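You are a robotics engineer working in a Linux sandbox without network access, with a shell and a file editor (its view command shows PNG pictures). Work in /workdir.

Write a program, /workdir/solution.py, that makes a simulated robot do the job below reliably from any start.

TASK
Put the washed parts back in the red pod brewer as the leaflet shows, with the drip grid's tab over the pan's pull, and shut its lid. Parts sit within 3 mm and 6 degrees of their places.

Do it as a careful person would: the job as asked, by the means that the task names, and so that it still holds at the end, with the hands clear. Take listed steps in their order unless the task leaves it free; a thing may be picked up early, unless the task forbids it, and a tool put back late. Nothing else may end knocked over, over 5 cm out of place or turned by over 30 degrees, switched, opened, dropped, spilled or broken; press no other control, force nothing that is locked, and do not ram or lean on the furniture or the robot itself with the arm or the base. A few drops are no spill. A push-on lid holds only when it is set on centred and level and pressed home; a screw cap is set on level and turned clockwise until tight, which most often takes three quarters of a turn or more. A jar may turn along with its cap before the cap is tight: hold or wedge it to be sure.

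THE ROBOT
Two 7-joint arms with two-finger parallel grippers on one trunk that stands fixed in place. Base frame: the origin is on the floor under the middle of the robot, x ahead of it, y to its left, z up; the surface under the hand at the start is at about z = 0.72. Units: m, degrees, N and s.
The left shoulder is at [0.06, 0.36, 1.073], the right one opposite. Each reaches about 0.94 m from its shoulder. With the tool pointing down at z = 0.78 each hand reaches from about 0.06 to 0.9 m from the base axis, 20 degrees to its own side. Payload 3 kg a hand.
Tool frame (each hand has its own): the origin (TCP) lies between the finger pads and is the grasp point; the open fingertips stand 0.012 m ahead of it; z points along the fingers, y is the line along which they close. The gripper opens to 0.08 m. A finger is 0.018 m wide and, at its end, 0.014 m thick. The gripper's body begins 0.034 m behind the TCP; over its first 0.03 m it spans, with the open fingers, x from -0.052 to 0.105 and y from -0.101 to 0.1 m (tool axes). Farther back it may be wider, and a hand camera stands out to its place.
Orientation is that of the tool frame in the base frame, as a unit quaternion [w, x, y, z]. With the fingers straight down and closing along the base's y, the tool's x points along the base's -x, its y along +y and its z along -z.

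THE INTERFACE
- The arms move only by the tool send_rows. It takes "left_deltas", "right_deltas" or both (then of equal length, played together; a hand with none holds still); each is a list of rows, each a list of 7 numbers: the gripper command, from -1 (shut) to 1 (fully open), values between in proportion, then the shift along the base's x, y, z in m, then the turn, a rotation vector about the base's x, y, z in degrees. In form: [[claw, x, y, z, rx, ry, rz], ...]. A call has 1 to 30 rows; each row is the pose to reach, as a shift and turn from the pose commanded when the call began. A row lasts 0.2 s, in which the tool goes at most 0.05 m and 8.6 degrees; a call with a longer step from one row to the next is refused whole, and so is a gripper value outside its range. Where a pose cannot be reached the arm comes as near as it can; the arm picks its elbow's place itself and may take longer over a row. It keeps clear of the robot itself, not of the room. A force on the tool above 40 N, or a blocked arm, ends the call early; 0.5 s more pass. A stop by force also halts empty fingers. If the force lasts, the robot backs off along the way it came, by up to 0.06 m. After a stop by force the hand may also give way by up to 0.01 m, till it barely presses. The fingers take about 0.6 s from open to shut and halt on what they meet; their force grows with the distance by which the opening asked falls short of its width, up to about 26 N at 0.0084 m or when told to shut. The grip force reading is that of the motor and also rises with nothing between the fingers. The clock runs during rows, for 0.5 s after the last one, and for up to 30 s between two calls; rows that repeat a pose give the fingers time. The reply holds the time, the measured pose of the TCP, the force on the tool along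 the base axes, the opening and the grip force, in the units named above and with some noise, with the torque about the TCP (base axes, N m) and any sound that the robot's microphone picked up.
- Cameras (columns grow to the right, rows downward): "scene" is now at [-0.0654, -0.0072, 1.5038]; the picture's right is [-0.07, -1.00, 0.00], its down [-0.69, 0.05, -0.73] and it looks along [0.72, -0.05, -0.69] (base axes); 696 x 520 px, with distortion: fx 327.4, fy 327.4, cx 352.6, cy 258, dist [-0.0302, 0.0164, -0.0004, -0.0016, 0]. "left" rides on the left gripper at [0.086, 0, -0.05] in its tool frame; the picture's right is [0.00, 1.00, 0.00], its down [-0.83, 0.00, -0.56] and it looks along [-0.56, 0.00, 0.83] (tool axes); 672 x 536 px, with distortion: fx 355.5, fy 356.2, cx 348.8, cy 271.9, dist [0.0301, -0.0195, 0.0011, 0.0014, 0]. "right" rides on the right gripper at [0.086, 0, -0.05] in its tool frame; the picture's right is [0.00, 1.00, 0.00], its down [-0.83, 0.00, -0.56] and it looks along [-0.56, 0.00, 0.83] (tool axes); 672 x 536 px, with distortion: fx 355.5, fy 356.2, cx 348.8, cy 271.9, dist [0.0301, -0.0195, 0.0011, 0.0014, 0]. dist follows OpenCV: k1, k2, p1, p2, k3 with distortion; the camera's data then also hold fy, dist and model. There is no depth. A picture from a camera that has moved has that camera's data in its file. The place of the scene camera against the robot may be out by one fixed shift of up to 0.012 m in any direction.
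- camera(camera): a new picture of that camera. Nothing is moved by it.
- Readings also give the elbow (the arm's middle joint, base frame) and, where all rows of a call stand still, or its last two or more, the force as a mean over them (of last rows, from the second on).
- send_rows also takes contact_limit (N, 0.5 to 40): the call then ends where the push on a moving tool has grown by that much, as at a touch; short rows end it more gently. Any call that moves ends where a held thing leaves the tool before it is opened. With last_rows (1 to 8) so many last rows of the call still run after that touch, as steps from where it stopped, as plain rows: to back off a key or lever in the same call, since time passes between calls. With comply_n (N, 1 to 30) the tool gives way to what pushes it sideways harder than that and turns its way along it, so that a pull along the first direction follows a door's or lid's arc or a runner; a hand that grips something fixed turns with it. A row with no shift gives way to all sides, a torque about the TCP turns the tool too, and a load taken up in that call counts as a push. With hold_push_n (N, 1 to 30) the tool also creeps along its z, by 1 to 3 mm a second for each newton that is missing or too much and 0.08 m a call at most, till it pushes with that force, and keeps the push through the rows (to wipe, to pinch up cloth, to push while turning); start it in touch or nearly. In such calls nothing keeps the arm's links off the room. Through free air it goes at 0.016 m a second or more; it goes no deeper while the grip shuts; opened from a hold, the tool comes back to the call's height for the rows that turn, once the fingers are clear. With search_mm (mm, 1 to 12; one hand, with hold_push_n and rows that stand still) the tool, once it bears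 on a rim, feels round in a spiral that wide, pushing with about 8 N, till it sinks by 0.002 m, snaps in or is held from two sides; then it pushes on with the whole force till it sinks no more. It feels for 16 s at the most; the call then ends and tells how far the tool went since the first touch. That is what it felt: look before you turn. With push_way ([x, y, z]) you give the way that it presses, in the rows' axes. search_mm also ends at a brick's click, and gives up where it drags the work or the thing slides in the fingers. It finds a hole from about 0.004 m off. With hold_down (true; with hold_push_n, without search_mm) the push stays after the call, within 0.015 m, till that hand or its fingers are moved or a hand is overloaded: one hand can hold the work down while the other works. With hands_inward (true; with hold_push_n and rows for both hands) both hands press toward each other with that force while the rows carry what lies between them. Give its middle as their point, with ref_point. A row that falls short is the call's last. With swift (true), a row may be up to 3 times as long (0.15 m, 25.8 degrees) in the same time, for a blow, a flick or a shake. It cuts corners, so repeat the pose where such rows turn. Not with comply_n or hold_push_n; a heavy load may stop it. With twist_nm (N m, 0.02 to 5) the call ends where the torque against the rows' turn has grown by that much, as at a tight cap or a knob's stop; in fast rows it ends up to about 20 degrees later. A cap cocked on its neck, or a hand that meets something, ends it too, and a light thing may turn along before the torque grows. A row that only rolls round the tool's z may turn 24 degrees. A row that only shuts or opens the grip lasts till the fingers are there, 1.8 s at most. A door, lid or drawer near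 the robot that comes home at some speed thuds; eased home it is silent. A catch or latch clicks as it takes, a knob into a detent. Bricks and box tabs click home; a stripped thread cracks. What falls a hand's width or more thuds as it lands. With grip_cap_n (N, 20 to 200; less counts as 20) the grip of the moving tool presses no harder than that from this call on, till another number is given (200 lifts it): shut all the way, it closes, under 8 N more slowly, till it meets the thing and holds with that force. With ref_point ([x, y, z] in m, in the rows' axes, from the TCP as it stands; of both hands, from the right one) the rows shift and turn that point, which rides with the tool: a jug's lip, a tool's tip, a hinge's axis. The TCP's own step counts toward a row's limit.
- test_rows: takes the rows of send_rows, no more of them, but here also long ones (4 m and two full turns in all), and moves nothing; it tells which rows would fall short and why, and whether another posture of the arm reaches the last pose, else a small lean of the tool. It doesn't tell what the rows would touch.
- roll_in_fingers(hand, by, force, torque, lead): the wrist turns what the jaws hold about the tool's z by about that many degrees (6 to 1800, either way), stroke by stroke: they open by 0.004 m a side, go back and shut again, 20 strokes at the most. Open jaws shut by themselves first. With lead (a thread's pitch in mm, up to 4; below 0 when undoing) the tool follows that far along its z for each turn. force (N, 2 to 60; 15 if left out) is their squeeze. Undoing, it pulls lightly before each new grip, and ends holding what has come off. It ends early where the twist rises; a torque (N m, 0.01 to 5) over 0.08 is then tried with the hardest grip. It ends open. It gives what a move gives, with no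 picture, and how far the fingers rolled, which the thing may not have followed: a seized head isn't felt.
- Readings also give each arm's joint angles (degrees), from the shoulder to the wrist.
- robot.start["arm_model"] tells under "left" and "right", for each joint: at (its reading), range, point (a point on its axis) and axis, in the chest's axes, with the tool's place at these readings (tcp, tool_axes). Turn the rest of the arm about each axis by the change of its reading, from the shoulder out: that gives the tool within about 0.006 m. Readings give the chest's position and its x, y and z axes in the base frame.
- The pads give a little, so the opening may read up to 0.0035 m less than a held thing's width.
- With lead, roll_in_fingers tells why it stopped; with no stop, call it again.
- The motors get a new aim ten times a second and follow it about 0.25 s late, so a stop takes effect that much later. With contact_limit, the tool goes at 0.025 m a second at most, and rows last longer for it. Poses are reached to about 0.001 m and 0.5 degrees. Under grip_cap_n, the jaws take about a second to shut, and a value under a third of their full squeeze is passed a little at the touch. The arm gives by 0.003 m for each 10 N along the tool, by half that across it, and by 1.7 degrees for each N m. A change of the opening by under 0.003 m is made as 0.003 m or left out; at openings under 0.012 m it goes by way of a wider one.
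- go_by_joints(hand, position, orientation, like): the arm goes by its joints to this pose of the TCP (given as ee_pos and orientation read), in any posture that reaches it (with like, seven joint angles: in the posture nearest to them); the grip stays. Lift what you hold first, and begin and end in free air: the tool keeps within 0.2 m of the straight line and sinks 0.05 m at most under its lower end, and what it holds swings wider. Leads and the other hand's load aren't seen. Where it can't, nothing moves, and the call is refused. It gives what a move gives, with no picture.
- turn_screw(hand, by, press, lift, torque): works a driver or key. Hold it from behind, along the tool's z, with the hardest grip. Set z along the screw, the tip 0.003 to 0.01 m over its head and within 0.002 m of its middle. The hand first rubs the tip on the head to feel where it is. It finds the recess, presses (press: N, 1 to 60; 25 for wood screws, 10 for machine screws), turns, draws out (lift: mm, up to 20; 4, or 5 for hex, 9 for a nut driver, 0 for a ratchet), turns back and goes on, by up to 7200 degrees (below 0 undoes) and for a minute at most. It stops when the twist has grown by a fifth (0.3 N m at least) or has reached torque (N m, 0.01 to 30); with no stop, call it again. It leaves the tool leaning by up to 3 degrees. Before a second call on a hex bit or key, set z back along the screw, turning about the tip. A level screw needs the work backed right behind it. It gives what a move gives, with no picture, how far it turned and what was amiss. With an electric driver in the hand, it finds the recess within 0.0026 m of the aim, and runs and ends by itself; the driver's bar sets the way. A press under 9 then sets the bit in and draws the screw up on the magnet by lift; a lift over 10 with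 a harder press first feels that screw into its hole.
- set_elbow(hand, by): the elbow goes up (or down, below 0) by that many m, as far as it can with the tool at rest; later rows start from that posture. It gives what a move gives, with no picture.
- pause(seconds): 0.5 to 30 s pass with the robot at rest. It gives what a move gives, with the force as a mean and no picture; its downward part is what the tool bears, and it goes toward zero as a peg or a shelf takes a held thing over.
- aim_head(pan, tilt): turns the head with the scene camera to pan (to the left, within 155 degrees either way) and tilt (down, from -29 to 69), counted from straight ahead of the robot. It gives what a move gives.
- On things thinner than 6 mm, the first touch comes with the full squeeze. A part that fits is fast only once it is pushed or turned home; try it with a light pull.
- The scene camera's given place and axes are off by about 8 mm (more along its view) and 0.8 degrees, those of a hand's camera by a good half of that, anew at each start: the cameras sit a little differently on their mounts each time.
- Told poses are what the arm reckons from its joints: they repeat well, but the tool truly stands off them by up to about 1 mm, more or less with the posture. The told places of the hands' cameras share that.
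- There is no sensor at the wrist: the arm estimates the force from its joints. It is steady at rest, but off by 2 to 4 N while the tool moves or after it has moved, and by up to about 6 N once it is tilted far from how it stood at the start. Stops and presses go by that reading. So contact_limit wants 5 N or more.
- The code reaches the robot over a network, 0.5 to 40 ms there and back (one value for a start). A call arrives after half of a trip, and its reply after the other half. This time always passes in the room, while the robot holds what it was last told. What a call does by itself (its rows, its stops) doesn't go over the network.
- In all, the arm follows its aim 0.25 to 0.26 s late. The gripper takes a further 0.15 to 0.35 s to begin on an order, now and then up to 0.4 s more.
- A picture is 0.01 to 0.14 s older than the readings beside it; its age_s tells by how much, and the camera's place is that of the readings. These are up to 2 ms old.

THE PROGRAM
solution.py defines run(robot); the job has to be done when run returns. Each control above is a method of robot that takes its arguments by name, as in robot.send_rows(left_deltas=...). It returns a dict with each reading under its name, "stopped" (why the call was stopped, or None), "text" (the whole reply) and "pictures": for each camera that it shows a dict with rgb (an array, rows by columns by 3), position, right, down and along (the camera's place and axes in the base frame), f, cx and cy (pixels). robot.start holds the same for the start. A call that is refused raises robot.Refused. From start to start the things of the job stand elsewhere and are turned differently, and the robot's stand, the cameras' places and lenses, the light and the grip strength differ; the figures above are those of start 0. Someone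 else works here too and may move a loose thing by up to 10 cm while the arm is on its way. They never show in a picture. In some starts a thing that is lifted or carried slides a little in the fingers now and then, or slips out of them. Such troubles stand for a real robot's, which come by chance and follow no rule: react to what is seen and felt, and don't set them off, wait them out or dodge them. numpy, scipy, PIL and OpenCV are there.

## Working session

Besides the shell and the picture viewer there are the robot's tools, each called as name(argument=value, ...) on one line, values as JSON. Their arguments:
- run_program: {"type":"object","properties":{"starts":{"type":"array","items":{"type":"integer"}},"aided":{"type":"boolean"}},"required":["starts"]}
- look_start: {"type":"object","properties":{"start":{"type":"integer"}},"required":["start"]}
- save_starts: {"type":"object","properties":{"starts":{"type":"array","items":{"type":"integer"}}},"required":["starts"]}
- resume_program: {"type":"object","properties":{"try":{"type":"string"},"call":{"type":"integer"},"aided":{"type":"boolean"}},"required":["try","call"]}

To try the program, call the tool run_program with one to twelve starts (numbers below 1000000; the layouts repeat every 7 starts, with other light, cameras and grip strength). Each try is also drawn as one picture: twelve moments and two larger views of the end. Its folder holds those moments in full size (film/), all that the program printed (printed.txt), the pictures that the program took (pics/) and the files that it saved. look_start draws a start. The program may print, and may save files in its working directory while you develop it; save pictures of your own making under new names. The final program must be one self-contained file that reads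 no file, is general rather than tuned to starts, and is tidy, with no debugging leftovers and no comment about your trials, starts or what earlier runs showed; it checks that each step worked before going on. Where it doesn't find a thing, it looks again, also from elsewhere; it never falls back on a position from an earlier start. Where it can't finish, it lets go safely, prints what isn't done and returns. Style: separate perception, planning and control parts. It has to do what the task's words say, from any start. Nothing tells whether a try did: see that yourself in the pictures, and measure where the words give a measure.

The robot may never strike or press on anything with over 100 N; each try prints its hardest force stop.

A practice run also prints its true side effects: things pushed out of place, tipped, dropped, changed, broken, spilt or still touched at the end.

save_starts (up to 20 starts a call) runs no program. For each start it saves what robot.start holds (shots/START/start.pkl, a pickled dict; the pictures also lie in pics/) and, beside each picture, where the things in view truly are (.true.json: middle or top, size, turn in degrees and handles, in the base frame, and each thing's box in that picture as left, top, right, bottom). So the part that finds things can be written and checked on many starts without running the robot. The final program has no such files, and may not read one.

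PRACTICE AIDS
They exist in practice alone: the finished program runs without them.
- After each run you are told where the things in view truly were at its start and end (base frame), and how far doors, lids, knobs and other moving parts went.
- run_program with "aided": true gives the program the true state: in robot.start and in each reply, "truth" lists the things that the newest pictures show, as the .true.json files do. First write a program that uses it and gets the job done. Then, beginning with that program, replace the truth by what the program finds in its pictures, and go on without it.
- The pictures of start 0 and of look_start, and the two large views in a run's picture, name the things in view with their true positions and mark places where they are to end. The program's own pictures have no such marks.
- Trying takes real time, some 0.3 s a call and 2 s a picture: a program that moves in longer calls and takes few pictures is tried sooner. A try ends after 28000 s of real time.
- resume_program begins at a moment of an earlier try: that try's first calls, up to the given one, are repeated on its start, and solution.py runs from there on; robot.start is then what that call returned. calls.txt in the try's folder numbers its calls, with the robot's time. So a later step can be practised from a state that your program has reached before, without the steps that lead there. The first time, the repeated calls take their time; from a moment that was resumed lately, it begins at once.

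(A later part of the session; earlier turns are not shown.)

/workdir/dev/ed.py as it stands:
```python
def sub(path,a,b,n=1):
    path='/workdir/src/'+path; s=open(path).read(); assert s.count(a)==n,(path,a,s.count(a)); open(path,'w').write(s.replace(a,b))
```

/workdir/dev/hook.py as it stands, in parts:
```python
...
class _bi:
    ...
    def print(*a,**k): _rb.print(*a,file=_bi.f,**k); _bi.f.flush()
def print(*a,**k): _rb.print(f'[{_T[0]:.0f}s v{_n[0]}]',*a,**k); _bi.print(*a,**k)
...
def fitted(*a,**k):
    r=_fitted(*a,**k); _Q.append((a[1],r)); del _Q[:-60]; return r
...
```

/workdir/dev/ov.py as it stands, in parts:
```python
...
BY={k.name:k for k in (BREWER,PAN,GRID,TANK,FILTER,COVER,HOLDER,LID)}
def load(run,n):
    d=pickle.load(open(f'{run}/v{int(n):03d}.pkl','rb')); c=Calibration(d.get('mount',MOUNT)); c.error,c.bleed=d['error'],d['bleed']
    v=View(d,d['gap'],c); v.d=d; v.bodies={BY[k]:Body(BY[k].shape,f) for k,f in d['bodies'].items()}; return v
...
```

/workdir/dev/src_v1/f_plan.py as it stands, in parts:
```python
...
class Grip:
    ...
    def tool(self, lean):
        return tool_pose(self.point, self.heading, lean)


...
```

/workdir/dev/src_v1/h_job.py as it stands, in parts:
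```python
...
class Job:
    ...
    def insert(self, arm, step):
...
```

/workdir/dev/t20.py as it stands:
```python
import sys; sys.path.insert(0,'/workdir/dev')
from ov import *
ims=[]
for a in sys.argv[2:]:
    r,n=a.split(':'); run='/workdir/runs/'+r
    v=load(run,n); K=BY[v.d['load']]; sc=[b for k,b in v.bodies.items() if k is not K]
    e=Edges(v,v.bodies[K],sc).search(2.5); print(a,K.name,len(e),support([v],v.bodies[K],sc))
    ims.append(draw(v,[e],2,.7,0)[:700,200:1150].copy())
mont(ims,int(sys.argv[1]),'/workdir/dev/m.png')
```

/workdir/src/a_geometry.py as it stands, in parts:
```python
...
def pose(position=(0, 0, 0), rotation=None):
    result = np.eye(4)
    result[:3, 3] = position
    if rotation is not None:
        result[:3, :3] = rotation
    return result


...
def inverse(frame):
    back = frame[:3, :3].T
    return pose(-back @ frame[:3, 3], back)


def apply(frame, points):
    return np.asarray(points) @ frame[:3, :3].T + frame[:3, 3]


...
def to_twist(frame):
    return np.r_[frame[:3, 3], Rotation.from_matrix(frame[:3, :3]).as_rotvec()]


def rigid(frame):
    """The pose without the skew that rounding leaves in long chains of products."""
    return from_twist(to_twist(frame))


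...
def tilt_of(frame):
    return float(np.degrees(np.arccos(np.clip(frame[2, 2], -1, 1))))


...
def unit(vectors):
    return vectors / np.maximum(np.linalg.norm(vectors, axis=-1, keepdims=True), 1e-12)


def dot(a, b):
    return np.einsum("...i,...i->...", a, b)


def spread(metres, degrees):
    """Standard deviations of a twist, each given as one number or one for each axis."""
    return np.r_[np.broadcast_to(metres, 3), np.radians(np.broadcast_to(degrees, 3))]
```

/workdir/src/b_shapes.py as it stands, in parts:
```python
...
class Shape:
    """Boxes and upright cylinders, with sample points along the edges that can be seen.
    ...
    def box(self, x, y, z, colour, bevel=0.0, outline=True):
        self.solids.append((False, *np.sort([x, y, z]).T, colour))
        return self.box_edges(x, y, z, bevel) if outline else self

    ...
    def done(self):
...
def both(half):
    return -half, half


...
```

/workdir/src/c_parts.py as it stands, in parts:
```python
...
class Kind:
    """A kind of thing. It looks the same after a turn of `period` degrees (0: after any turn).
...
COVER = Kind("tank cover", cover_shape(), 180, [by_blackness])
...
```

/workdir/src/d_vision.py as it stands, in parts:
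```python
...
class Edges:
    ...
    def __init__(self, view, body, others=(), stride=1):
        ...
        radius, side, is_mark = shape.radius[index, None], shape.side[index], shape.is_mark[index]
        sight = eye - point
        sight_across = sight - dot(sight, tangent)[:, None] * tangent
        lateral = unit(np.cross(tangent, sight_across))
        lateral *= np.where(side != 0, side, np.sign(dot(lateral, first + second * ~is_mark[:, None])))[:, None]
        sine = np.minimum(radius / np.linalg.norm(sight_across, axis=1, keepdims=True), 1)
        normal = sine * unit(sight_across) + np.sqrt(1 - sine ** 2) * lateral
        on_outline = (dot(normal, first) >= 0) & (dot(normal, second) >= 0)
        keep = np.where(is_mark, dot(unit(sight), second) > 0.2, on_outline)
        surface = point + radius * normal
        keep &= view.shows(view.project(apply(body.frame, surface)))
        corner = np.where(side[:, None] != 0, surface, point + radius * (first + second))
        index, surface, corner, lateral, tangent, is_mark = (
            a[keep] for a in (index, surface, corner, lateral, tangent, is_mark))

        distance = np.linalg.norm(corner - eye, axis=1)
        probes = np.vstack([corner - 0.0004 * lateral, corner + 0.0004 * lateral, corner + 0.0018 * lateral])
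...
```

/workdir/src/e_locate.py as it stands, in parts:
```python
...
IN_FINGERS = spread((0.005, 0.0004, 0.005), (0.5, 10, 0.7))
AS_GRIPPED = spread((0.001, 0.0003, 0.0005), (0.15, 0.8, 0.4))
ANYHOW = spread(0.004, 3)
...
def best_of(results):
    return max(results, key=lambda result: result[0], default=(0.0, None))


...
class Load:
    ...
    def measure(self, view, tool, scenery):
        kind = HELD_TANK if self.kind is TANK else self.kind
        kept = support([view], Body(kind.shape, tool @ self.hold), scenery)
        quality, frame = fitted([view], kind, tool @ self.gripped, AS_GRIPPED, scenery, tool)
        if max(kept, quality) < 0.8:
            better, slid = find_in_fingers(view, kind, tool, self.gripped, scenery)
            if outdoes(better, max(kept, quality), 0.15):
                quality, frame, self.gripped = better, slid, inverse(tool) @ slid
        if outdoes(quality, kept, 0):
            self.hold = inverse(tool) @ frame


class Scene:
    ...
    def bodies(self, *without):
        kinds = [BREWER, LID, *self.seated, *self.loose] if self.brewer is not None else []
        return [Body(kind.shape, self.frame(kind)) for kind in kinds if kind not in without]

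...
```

```bash
cd /workdir && cat > dev/t22.py <<'EOF'
import sys; sys.path.insert(0,'/workdir/dev')
from ov import *
for a in sys.argv[1:]:
    r,n=a.split(':'); v=load('/workdir/runs/'+r,n); K=BY[v.d['load']]; sc=[b for k,b in v.bodies.items() if k is not K]
    T=[t for k,t in v.d['truth'].items() if k.endswith(K.name)][0]; f0=v.bodies[K].frame
    ft=pose(T['centre']-apply(f0,K.middle))@f0
    print(a,'true shift in tool',(T['centre']-apply(f0,K.middle))@v.tool[:3,:3]*1e3,'calib',to_twist(v.calibration.error)*F)
    for name,g,sig,re in (('grip',f0,AS_GRIPPED,(6,4,3,2.5)),('gripwide',f0,AS_GRIPPED,(12,8,5,3,2.5)),('fingers',f0,IN_FINGERS,(6,4,3,2.5)),('fingerswide',f0,IN_FINGERS,(12,8,5,3,2.5)),('true',ft,AS_GRIPPED,(6,4,3,2.5)),('truewide',ft,AS_GRIPPED,(12,8,5,3,2.5)),('any',ft,ANYHOW,(12,8,5,3,2.5))):
        q,f=fitted([v],K,g,sig,sc,v.tool,re); print('   ',name,round(q,2),to_twist(inverse(v.tool)@f@inverse(f0)@v.tool)*F,'err',(apply(f,K.middle)-T['centre'])*1e3)
EOF
python3 dev/t22.py 027_start61:48 027_start61:49 026_start41:44 027_start60:44 022_start25:50 027_start59:52
```

```text
027_start61:48 true shift in tool [-0.52 -0.13 -0.13] calib [ 2.81 -1.83 -0.55  0.07  0.04 -0.17]
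    grip 0.37 [ 1.18 -0.34 -0.27  0.13  0.22 -0.35] err [ 0.74 -1.57 -0.39]
    gripwide 0.71 [-2.34 -0.03  0.1  -0.01 -0.45 -0.02] err [-0.62  1.81  0.34]
    fingers 0.36 [ 1.43 -0.29 -0.38  0.43  0.17  0.09] err [ 0.8  -1.83 -0.37]
    fingerswide 0.71 [-2.41 -0.05  0.15 -0.01 -0.55 -0.05] err [-0.64  1.92  0.31]
    true 0.74 [-2.35 -0.07  0.12 -0.03 -0.43 -0.02] err [-0.59  1.83  0.33]
    truewide 0.74 [-2.35 -0.07  0.12 -0.03 -0.42 -0.02] err [-0.59  1.83  0.33]
    any 0.71 [-2.39 -0.11  0.14 -0.11 -0.54 -0.15] err [-0.58  1.91  0.32]
027_start61:49 true shift in tool [-1.06 -0.32 -0.29] calib [ 2.81 -1.83 -0.55  0.07  0.04 -0.17]
    grip 0.19 [-0.21 -0.12 -0.31  0.05 -0.1  -0.16] err [ 0.05 -0.81 -0.24]
    gripwide 0.58 [-2.2   0.08  0.   -0.02 -0.25 -0.03] err [-0.73  1.08  0.07]
    fingers 0.34 [-2.11  0.11  0.63  0.33 -0.69 -0.79] err [-0.68  1.33 -0.55]
    fingerswide 0.56 [-3.64  0.01  2.28 -0.    4.36  0.01] err [-0.92  1.95 -1.56]
    true 0.59 [-2.29 -0.1   0.11 -0.05 -0.26 -0.03] err [-0.6   1.25  0.  ]
    truewide 0.59 [-2.29 -0.1   0.11 -0.05 -0.26 -0.03] err [-0.6   1.25  0.  ]
    any 0.71 [-5.15 -2.12  3.43  1.12  0.64  0.89] err [ 0.54  5.23 -2.29]
026_start41:44 true shift in tool [-0.2   0.31 -0.46] calib [ 2.03 -1.75  9.66 -0.    0.32 -0.12]
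    grip 0.49 [-1.03 -0.    0.08  0.01  0.08 -0.07] err [-0.01  1.02 -0.05]
    gripwide 0.49 [-1.03 -0.    0.07  0.01  0.08 -0.07] err [-0.01  1.02 -0.05]
    fingers 0.51 [-2.24  0.01  0.43 -0.09 -3.44  0.01] err [-0.75  2.99  0.26]
    fingerswide 0.49 [-1.06  0.01  0.11  0.05  0.12 -0.05] err [-0.03  1.04 -0.07]
    true 0.49 [-0.91  0.24 -0.    0.01  0.24 -0.06] err [-0.18  0.77 -0.05]
    truewide 0.49 [-0.91  0.24 -0.    0.01  0.24 -0.06] err [-0.18  0.77 -0.05]
    any 0.5 [-1.12  0.34  0.15  0.72  0.02  0.57] err [-0.31  1.05 -0.07]
027_start60:44 true shift in tool [-11.47  -0.8    8.53] calib [-0.36 -1.82 -2.17 -0.13 -0.02 -0.11]
    grip 0.07 [-0.54  0.   -0.14  0.02  0.42 -0.11] err [-14.06   0.68   0.38]
    gripwide 0.07 [-0.54  0.   -0.14  0.02  0.42 -0.11] err [-14.06   0.68   0.38]
    fingers 0.07 [-0.25  0.   -0.27  0.2   0.7  -0.38] err [-14.45   0.59   0.32]
    fingerswide 0.14 [ 0.18  0.    2.88  0.11  3.55 -0.21] err [-13.64   0.63  -2.42]
    true 0.37 [-11.71  -0.82   8.37  -0.01  -0.21   0.03] err [ 0.15 -0.02  0.28]
    truewide 0.37 [-11.69  -0.82   8.36  -0.01  -0.18   0.03] err [ 0.11 -0.02  0.27]
    any 0.51 [-12.35  -1.14   7.78   1.18  -1.48   0.92] err [ 0.63 -0.43  1.13]
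022_start25:50 true shift in tool [ 6.59  1.1  -5.05] calib [-0.6  -1.68 -3.21 -0.42 -0.03  0.12]
    grip 0.34 [ 0.81  0.    0.13  0.01 -0.56 -0.09] err [ 7.87 -1.13 -0.64]
    gripwide 0.43 [ 0.44  0.    0.24  0.   -0.94 -0.05] err [ 8.33 -1.12 -0.51]
    fingers 0.41 [ 2.86 -0.03 -0.39  0.1   1.55 -0.18] err [ 5.38 -1.19 -1.48]
    fingerswide 0.34 [ 1.34  0.08 -4.5   0.08 -4.43 -0.13] err [ 5.64 -1.06  2.81]
    true 0.17 [ 6.58  1.1  -5.05  0.03 -0.11 -0.2 ] err [ 0.03 -0.04  0.01]
    truewide 0.41 [ 4.65  0.91 -4.73 -0.02 -0.25 -0.19] err [ 1.8  -0.21  0.91]
    any 0.47 [ 2.7  -2.33 -4.41  1.68 -2.48  0.78] err [ 4.11 -3.68  1.89]
027_start59:52 true shift in tool [-0.04  0.28 -1.16] calib [ 1.28 -3.45 -2.41 -0.06 -0.81 -0.16]
    grip 0.71 [-1.8  -0.06 -0.08  0.01 -0.04 -0.02] err [ 1.99 -0.33 -0.59]
    gripwide 0.79 [-3.1  -0.04  0.18  0.01 -0.15 -0.06] err [ 3.34 -0.31 -0.51]
    fingers 0.87 [-5.76 -0.    1.06  0.1   0.07 -0.05] err [ 6.08 -0.27 -0.68]
    fingerswide 0.79 [-3.15 -0.02  0.22  0.04 -0.13 -0.07] err [ 3.4  -0.3  -0.54]
    true 0.72 [-1.78  0.01 -0.24  0.03 -0.25 -0.09] err [ 1.99 -0.27 -0.44]
    truewide 0.83 [-3.03  0.05 -0.04  0.02 -0.38 -0.15] err [ 3.29 -0.22 -0.32]
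    any 0.79 [-3.15 -0.01  0.22  0.07 -0.13 -0.07] err [ 3.4  -0.29 -0.54]
```

```bash
cd /workdir && cat > dev/t23.py <<'EOF'
import sys; sys.path.insert(0,'/workdir/dev')
from ov import *
import multiprocessing as mp
S=[]
runs=[r for r in sorted(glob.glob('/workdir/runs/02[2-7]_*')) if not r.endswith(('022_start29','027_start62'))]
for i,run in enumerate(runs):
    held=[];lo=[]
    for f in sorted(glob.glob(run+'/v*.pkl')):
        d=pickle.load(open(f,'rb')); n=int(f[-7:-4]); T=[t for k,t in d['truth'].items() if k.endswith('cover')]
        if not T or 'tank cover' not in d['bodies'] or T[0].get('tilt',0)>1 or d['side']!='right': continue
        f0=rigid(d['bodies']['tank cover']); e=T[0]['centre']-apply(f0,COVER.middle)
        if tilt_of(f0)>1.5 or np.linalg.norm(e)>.003 or np.linalg.norm(d['position']-f0[:3,3])>.22: continue
        (held if d['load']=='tank cover' else lo).append((n,pose(e)@f0))
    for n,fr in held[:2]+lo[i%2::3][:1]:
        v=load(run,n); S.append((v,fr,[b for k,b in v.bodies.items() if k is not COVER],v.d['load'] is not None))
print(len(S),sum(s[3] for s in S))
def mk(p):
    px,py,z0,z1,b,qx,qy,qz,qb,hx,hy,hz,hb=np.array(p)/1e3
    shape = Shape(.003).box(both(px), both(py), (z0, z1), "black", b)
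    shape.box(both(qx), both(qy), (qz, 0.010), "black", qb)
    return Kind('c',shape.box(both(hx), both(hy), (0.009, hz), "black", hb).done(),180,[by_blackness])
def ev(p,full=False):
    K=mk(p); r=[fitted([v],K,fr,spread((.0005,.0005,.0005),.3),sc,v.tool,(8,4,2.5)) for v,fr,sc,h in S]
    q=np.array([x[0] for x in r]); e=np.array([(x[1]-s[1])[:3,3]@s[0].tool[:3,:3] for x,s in zip(r,S)])*1e3; h=np.array([s[3] for s in S])
    if full: print('held',q[h].mean(),e[h].mean(0),e[h].std(0),'loose',q[~h].mean(),e[~h].mean(0))
    return q.mean()-.1*np.linalg.norm(e,axis=1).mean()
p=np.array([52.7,27.8,8,11.8,1.5,48,22,0,2,23.7,5.5,27,2]); best=ev(p,True)
with mp.Pool(2) as P:
  for step in (.5,.4,.25):
    for i in range(len(p)):
        c=[p+s*step*np.eye(len(p))[i] for s in (1,-1)]; r=P.map(ev,c)
        if max(r)>best+.002: best,p=max(r),c[int(np.argmax(r))]
    print(step,p,best,flush=True)
ev(p,True)
EOF
time python3 dev/t23.py
```

```text
146 123
held 0.5751613460890057 [-0.15  0.09  0.17] [0.68 0.73 0.5 ] loose 0.8975161143816115 [-0.21  0.39  0.05]
0.5 [52.7 27.8  8.  11.8  1.5 48.  22.   0.   2.  23.7  5.5 27.   2. ] 0.5255053081844085
0.4 [52.7 27.8  7.6 11.8  1.9 48.  22.   0.   2.  23.7  5.5 27.   2. ] 0.5336594496082305
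0.25 [52.7  27.8   7.6  12.05  1.9  48.   22.    0.    2.   23.7   5.5  27.    2.  ] 0.5387893167583614
held 0.5904784945394325 [-0.17  0.13  0.19] [0.67 0.75 0.49] loose 0.9041263760472632 [-0.17  0.38  0.02]
real	2m8.972s
user	4m2.317s
sys	0m1.031s
```

```bash
cd /workdir && (time python3 dev/t21.py "tank filter holder") 2>&1 | sed 's/np.float64//g' | grep -v "^$\|user\|sys"; python3 - <<'EOF'
import sys; sys.path.insert(0,'dev')
from ed import sub
sub('e_locate.py','''        quality, frame = fitted([view], kind, tool @ self.gripped, AS_GRIPPED, scenery, tool)
''','''        quality, frame = best_of(fitted([view], kind, tool @ self.gripped, AS_GRIPPED, scenery, tool, reaches)
                                 for reaches in ((6, 4, 3, 2.5), (12, 8, 5, 3, 2.5)))
''')
EOF
python3 dev/t21.py "cover tank filter holder" 2>&1 | sed 's/np.float64//g'
```

```text
pod holder 260 mean err,tilt,support,time [1.94 0.34 0.83 0.4 ] p90 [4.43 0.55] low support 6
  bad [('022_start8:121', (4.4), 0.3, 0.86), ('022_start8:122', (4.8), 0.3, 0.82), ('022_start8:123', (4.3), 0.2, 0.8), ('022_start8:124', (4.3), 0.3, 0.86), ('022_start8:125', (4.9), 0.6, 0.8), ('022_start8:126', (4.9), 0.6, 0.84), ('022_start8:127', (4.4), 0.6, 0.84), ('022_start8:128', (4.5), 0.6, 0.78), ('022_start8:129', (4.3), 0.2, 0.86), ('022_start8:130', (4.5), 0.2, 0.83), ('022_start8:131', (4.5), 0.2, 0.86), ('022_start8:132', (4.3), 0.3, 0.65), ('022_start8:133', (4.2), 0.2, 0.86), ('022_start8:134', (4.4), 0.2, 0.85), ('022_start8:135', (4.2), 0.1, 0.79), ('022_start8:136', (4.4), 0.2, 0.84), ('022_start8:137', (4.1), 0.2, 0.83), ('022_start8:138', (4.1), 0.2, 0.82), ('022_start8:139', (4.7), 0.2, 0.67), ('022_start8:140', (3.8), 0.2, 0.85), ('022_start8:141', (4.5), 0.2, 0.85), ('022_start8:142', (3.9), 0.2, 0.81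), ('022_start8:143', (4.8), 0.2, 0.86), ('022_start8:144', (4.6), 0.2, 0.88), ('022_start8:145', (4.4), 0.4, 0.72), ('022_start8:146', (4.2), 0.2, 0.87), ('022_start8:147', (4.3), 0.2, 0.87), ('022_start8:148', (4.3), 0.1, 0.78), ('022_start8:149', (4.3), 0.4, 0.79), ('022_start8:150', (4.4), 0.1, 0.83), ('022_start8:151', (4.5), 0.1, 0.79), ('022_start8:153', (4.5), 0.4, 0.93), ('022_start8:156', (4.9), 0.6, 0.96), ('022_start8:157', (4.3), 0.6, 0.89), ('022_start8:158', (4.5), 0.1, 0.88), ('022_start8:159', (4.5), 0.3, 0.85), ('022_start8:160', (4.2), 0.3, 0.89), ('022_start8:161', (4.2), 0.3, 0.91), ('022_start8:162', (4.5), 0.3, 0.9), ('022_start8:163', (4.2), 0.4, 0.86), ('022_start8:164', (4.4), 0.3, 0.9), ('022_start8:165', (4.4), 0.3, 0.89), ('022_start8:166', (4.4), 0.4, 0.88), ('022_start8:167', (4.0), 0.4, 0.9), ('022_start8:168', (4.5), 0.4, 0.91), ('022_start8:169', (4.4), 0.4, 0.74), ('022_start8:170', (4.2), 0.5, 0.91), ('022_start8:171', (4.3), 0.5, 0.91), ('022_start8:172', (4.3), 0.4, 0.93), ('022_start8:173', (4.5), 0.3, 0.9), ('022_start8:174', (4.2), 0.4, 0.92), ('022_start8:175', (4.0), 0.4, 0.92), ('022_start8:176', (4.4), 0.3, 0.79), ('022_start8:177', (4.4), 0.3, 0.95), ('022_start8:178', (4.3), 0.3, 0.95), ('022_start8:179', (4.2), 0.3, 0.94), ('022_start8:180', (4.1), 0.3, 0.95), ('022_start8:181', (4.5), 0.3, 0.96), ('022_start8:182', (3.7), 0.3, 0.8), ('022_start8:183', (4.1), 0.4, 0.95), ('022_start8:184', (4.5), 0.4, 0.95), ('022_start8:185', (4.5), 0.4, 0.96), ('022_start8:186', (4.2), 0.8, 0.81), ('022_start8:187', (4.6), 0.6, 0.97), ('022_start8:188', (3.9), 0.6, 0.95), ('022_start8:189', (3.7), 0.7, 0.95), ('022_start8:190', (4.4), 0.3, 0.95), ('022_start8:192', (4.1), 0.2, 1.0), ('022_start8:195', (3.2), 0.4, 0.82), ('022_start8:196',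 (4.1), 0.3, 0.84), ('022_start8:197', (4.1), 0.6, 0.51), ('026_start51:13', (18.4), 8.3, 0.84), ('027_start60:55', (3.3), 0.0, 0.89)]
water filter 232 mean err,tilt,support,time [1.42 0.54 0.71 0.55] p90 [2.11 0.87] low support 52
  bad [('021_start10:4', (3.6), 1.7, 0.81), ('022_start21:42', (2.5), 0.1, 0.84), ('022_start21:43', (2.5), 0.1, 0.84), ('023_start32:55', (2.7), 0.2, 0.0), ('024_start38:42', (2.9), 0.8, 0.9), ('026_start43:46', (2.6), 0.7, 0.04), ('027_start57:44', (2.6), 0.7, 0.08)]
water tank 279 mean err,tilt,support,time [1.4  0.36 0.87 0.24] p90 [1.93 0.72] low support 0
  bad [('022_start15:69', (5.1), 0.1, 0.76), ('023_start32:45', (2.6), 0.3, 0.93)]
real	2m35.439s
pod holder 260 mean err,tilt,support,time [1.94 0.34 0.83 0.42] p90 [4.43 0.55] low support 6
  bad [('022_start8:121', (4.4), 0.3, 0.86), ('022_start8:122', (4.8), 0.3, 0.82), ('022_start8:123', (4.3), 0.2, 0.8), ('022_start8:124', (4.3), 0.3, 0.86), ('022_start8:125', (4.9), 0.6, 0.8), ('022_start8:126', (4.9), 0.6, 0.84), ('022_start8:127', (4.4), 0.6, 0.84), ('022_start8:128', (4.5), 0.6, 0.78), ('022_start8:129', (4.3), 0.2, 0.86), ('022_start8:130', (4.5), 0.2, 0.83), ('022_start8:131', (4.5), 0.2, 0.86), ('022_start8:132', (4.3), 0.3, 0.65), ('022_start8:133', (4.2), 0.2, 0.86), ('022_start8:134', (4.4), 0.2, 0.85), ('022_start8:135', (4.2), 0.1, 0.79), ('022_start8:136', (4.4), 0.2, 0.84), ('022_start8:137', (4.1), 0.2, 0.83), ('022_start8:138', (4.1), 0.2, 0.82), ('022_start8:139', (4.7), 0.2, 0.67), ('022_start8:140', (3.8), 0.2, 0.85), ('022_start8:141', (4.5), 0.2, 0.85), ('022_start8:142', (3.9), 0.2, 0.81), ('022_start8:143', (4.8), 0.2, 0.86), ('022_start8:144', (4.6), 0.2, 0.88), ('022_start8:145', (4.4), 0.4, 0.72), ('022_start8:146', (4.2), 0.2, 0.87), ('022_start8:147', (4.3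), 0.2, 0.87), ('022_start8:148', (4.3), 0.1, 0.78), ('022_start8:149', (4.3), 0.4, 0.79), ('022_start8:150', (4.4), 0.1, 0.83), ('022_start8:151', (4.5), 0.1, 0.79), ('022_start8:153', (4.5), 0.4, 0.93), ('022_start8:156', (4.9), 0.6, 0.96), ('022_start8:157', (4.3), 0.6, 0.89), ('022_start8:158', (4.5), 0.1, 0.88), ('022_start8:159', (4.5), 0.3, 0.85), ('022_start8:160', (4.2), 0.3, 0.89), ('022_start8:161', (4.2), 0.3, 0.91), ('022_start8:162', (4.5), 0.3, 0.9), ('022_start8:163', (4.2), 0.4, 0.86), ('022_start8:164', (4.4), 0.3, 0.9), ('022_start8:165', (4.4), 0.3, 0.89), ('022_start8:166', (4.4), 0.4, 0.88), ('022_start8:167', (4.0), 0.4, 0.9), ('022_start8:168', (4.5), 0.4, 0.91), ('022_start8:169', (4.4), 0.4, 0.74), ('022_start8:170', (4.2), 0.5, 0.91), ('022_start8:171', (4.3), 0.5, 0.91), ('022_start8:172', (4.3), 0.4, 0.93), ('022_start8:173', (4.5), 0.3, 0.9), ('022_start8:174', (4.2), 0.4, 0.92), ('022_start8:175', (4.0), 0.4, 0.92), ('022_start8:176', (4.4), 0.3, 0.79), ('022_start8:177', (4.4), 0.3, 0.95), ('022_start8:178', (4.3), 0.3, 0.95), ('022_start8:179', (4.2), 0.3, 0.94), ('022_start8:180', (4.1), 0.3, 0.95), ('022_start8:181', (4.5), 0.3, 0.96), ('022_start8:182', (3.7), 0.3, 0.8), ('022_start8:183', (4.1), 0.4, 0.95), ('022_start8:184', (4.5), 0.4, 0.95), ('022_start8:185', (4.5), 0.4, 0.96), ('022_start8:186', (4.2), 0.8, 0.81), ('022_start8:187', (4.6), 0.6, 0.97), ('022_start8:188', (3.9), 0.6, 0.95), ('022_start8:189', (3.7), 0.7, 0.95), ('022_start8:190', (4.4), 0.3, 0.95), ('022_start8:192', (4.1), 0.2, 1.0), ('022_start8:195', (3.2), 0.4, 0.82), ('022_start8:196', (4.1), 0.3, 0.84), ('022_start8:197', (4.1), 0.6, 0.51), ('026_start51:13', (18.4), 8.3, 0.84), ('027_start60:55', (3.3), 0.0, 0.89)]
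tank cover 180 mean err,tilt,support,time [1.58 0.44 0.71 0.75] p90 [2.01 0.65] low support 4
  bad [('022_start25:50', (8.4), 0.8, 0.0), ('023_start30:49', (2.6), 0.1, 0.91), ('024_start38:52', (3.1), 0.3, 0.85), ('026_start45:43', (3.4), 0.4, 0.87), ('027_start59:52', (3.4), 0.2, 0.79), ('027_start60:44', (14.3), 0.8, 0.0), ('027_start61:51', (12.8), 20.8, 0.78), ('027_start63:56', (2.6), 0.1, 0.8)]
water filter 232 mean err,tilt,support,time [1.42 0.54 0.71 0.57] p90 [2.11 0.87] low support 52
  bad [('021_start10:4', (3.6), 1.7, 0.81), ('022_start21:42', (2.5), 0.1, 0.84), ('022_start21:43', (2.5), 0.1, 0.84), ('023_start32:55', (2.7), 0.2, 0.0), ('024_start38:42', (2.9), 0.8, 0.9), ('026_start43:46', (2.6), 0.7, 0.04), ('027_start57:44', (2.6), 0.7, 0.08)]
water tank 279 mean err,tilt,support,time [1.4  0.37 0.87 0.23] p90 [1.93 0.72] low support 0
  bad [('022_start15:69', (5.1), 0.1, 0.76), ('023_start32:45', (2.6), 0.3, 0.93)]
```

```bash
cd /workdir && grep -n "v1[2-6] " -A2 runs/026_start51/log.txt | cut -c1-210 | head -14; grep -n "calib\|Setback\|Stopping\|All parts" runs/022_start8/log.txt | cut -c1-200 | head -8; ls -ld --time-style=full-iso runs/022_start8 runs/022_start29 | cut -c30-; python3 dev/t22.py 026_start51:13 | head -3; python3 dev/t20.py 2 026_start51:13 027_start60:55
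```

```text
13:[v12 t=71] follow pod holder True 1.00 [-0.3  0.1  0.6 -0.2]
14-  feel False [-0.6  1.   0.3] short [0.4 0.1 0.7]
15-  gap 0.051 38.7
16:[v13 t=82] (brewer 0.00 [0. 0. 0.]) held 0.80 hold [-4.4 -0.1  4.9  0.2  3.6  0. ] at [ -81.1  363.7 -122.1   -0.8    3.8   11.8] ERR [ 3.  -0.5 -2.4] tilt 3.7/1
17-  feel False [ 0.2 -0.5  0.3] short [-0.4  0.4 -0.1]
18-  feel False [ 0.6 -0.2 -0.2] short [ 0.4 -0.3 -0. ]
--
21:[v14 t=101] follow drip pan True 0.99 [-0.   0.1  0.3  0.1]
22:[v15 t=104] follow drip pan True 0.93 [ 0.3 -0.2  0.2  0. ]
23-  feel False [ 0.  -1.4  0. ] short [-0.2  0.4  0.2]
24-  gap 0.032 38.8
--
26:[v16 t=116] (brewer 0.89 [-0.6  0.7 -0.3]) held 1.00 hold [-0.1  0.   0.4  0.2 -0.  -0.1] at [-39.6  -0.6  26.3   0.3   0.   -0.4] ERR [-0.3 -0.5  0.3] tilt 0.3/0
27-  feel False [ 0.3 -0.3  0.4] short [-0.3  0.4  0.2]
2:[v2 t=14] [v3 t=18] [v4 t=21] [v5 t=24] calib True [0.83, 0.85, 0.87, 0.95, 0.98] [ 0.18 -1.58 -0.71 -0.38 -0.01 -0.01] 0.21
6:[v6 t=37] [v7 t=42] [v8 t=46] [v9 t=49] [v10 t=52] calib True [0.93, 0.81, 0.52, 0.62, 0.94] [-8.57  1.8  -0.5  -0.12  0.94  0.45] 0.4
109:Setback: the water tank does not go in.
237:Setback: the pod holder does not go in.
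292:Setback: the pod holder does not go in.
325:All parts are in place and the lid is shut.
 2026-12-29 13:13:55.201134692 +0000 runs/022_start29
 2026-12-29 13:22:00.113152415 +0000 runs/022_start8
026_start51:13 true shift in tool [-0.46  0.39  0.82] calib [-0.14 -1.31  2.23  0.15 -0.05 -0.35]
    grip 0.5 [-0.6  -0.12 -0.1   0.02 -0.12 -0.03] err [-0.04 -0.51  0.93]
    gripwide 0.5 [-0.6  -0.12 -0.1   0.02 -0.13 -0.03] err [-0.04 -0.51  0.93]
026_start51:13 pod holder 36 0.14
027_start60:55 pod holder 178 0.8876404494382022
```

View /workdir/dev/m.png

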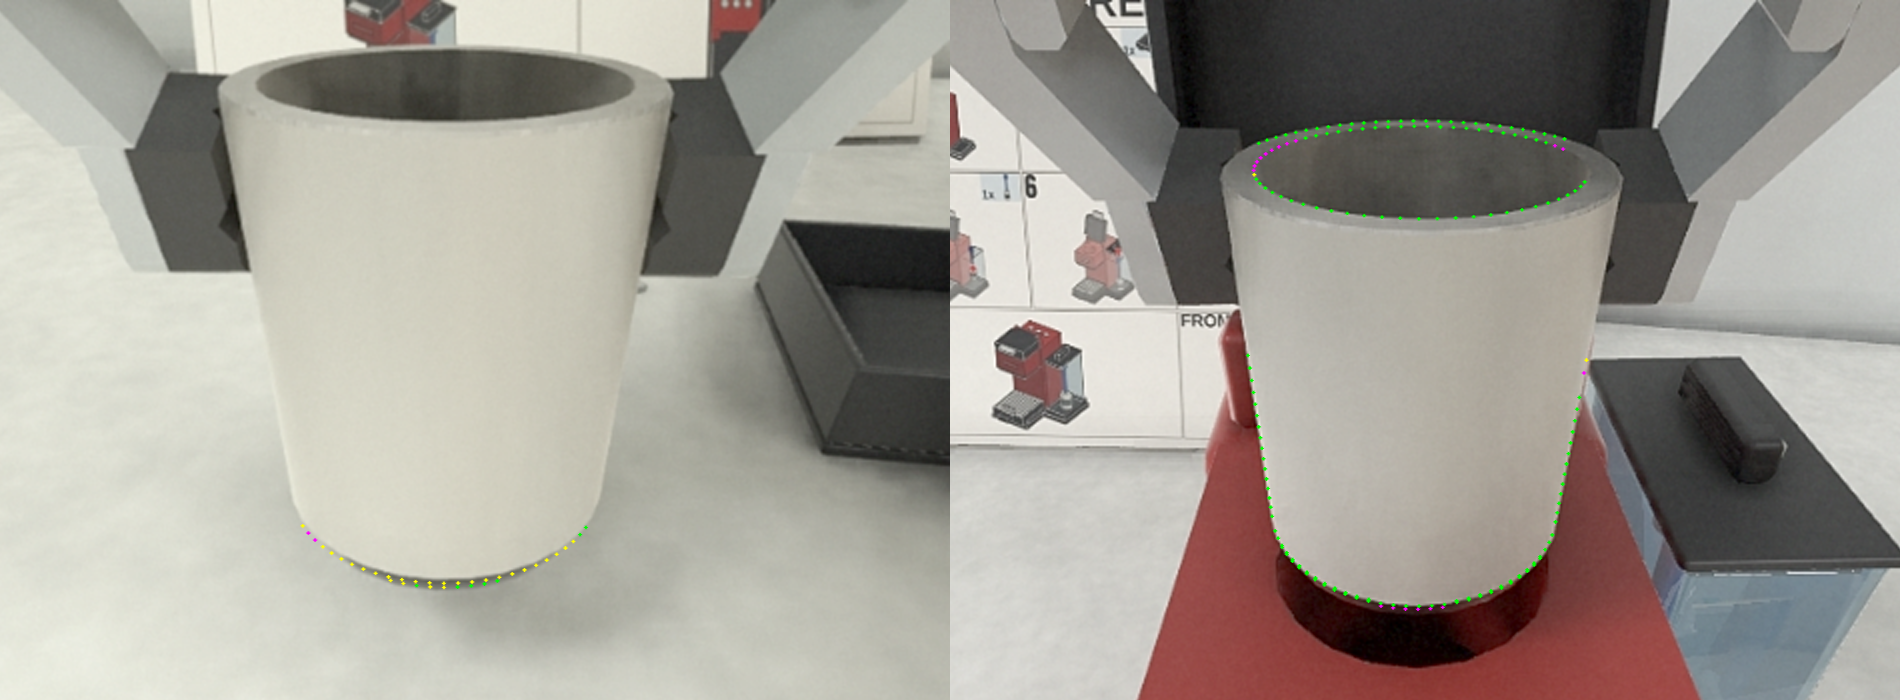

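```bash
cd /workdir && python3 - <<'EOF'
import sys; sys.path.insert(0,'dev')
from ed import sub
sub('d_vision.py','dot(unit(sight), second) > 0.2, on_outline','dot(unit(sight), second) > 0.1, on_outline')
EOF
sed -i "s/('022_start29','027_start62'))\]/('022_start29','027_start62','022_start8'))]/" dev/t21.py; python3 dev/t21.py "holder" 2>&1 | sed 's/np.float64//g'; bash dev/build.sh
```

```text
pod holder 188 mean err,tilt,support,time [0.95 0.3  0.86 0.37] p90 [1.51 0.5 ] low support 0
  bad [('027_start60:55', (3.3), 0.0, 0.89)]
```

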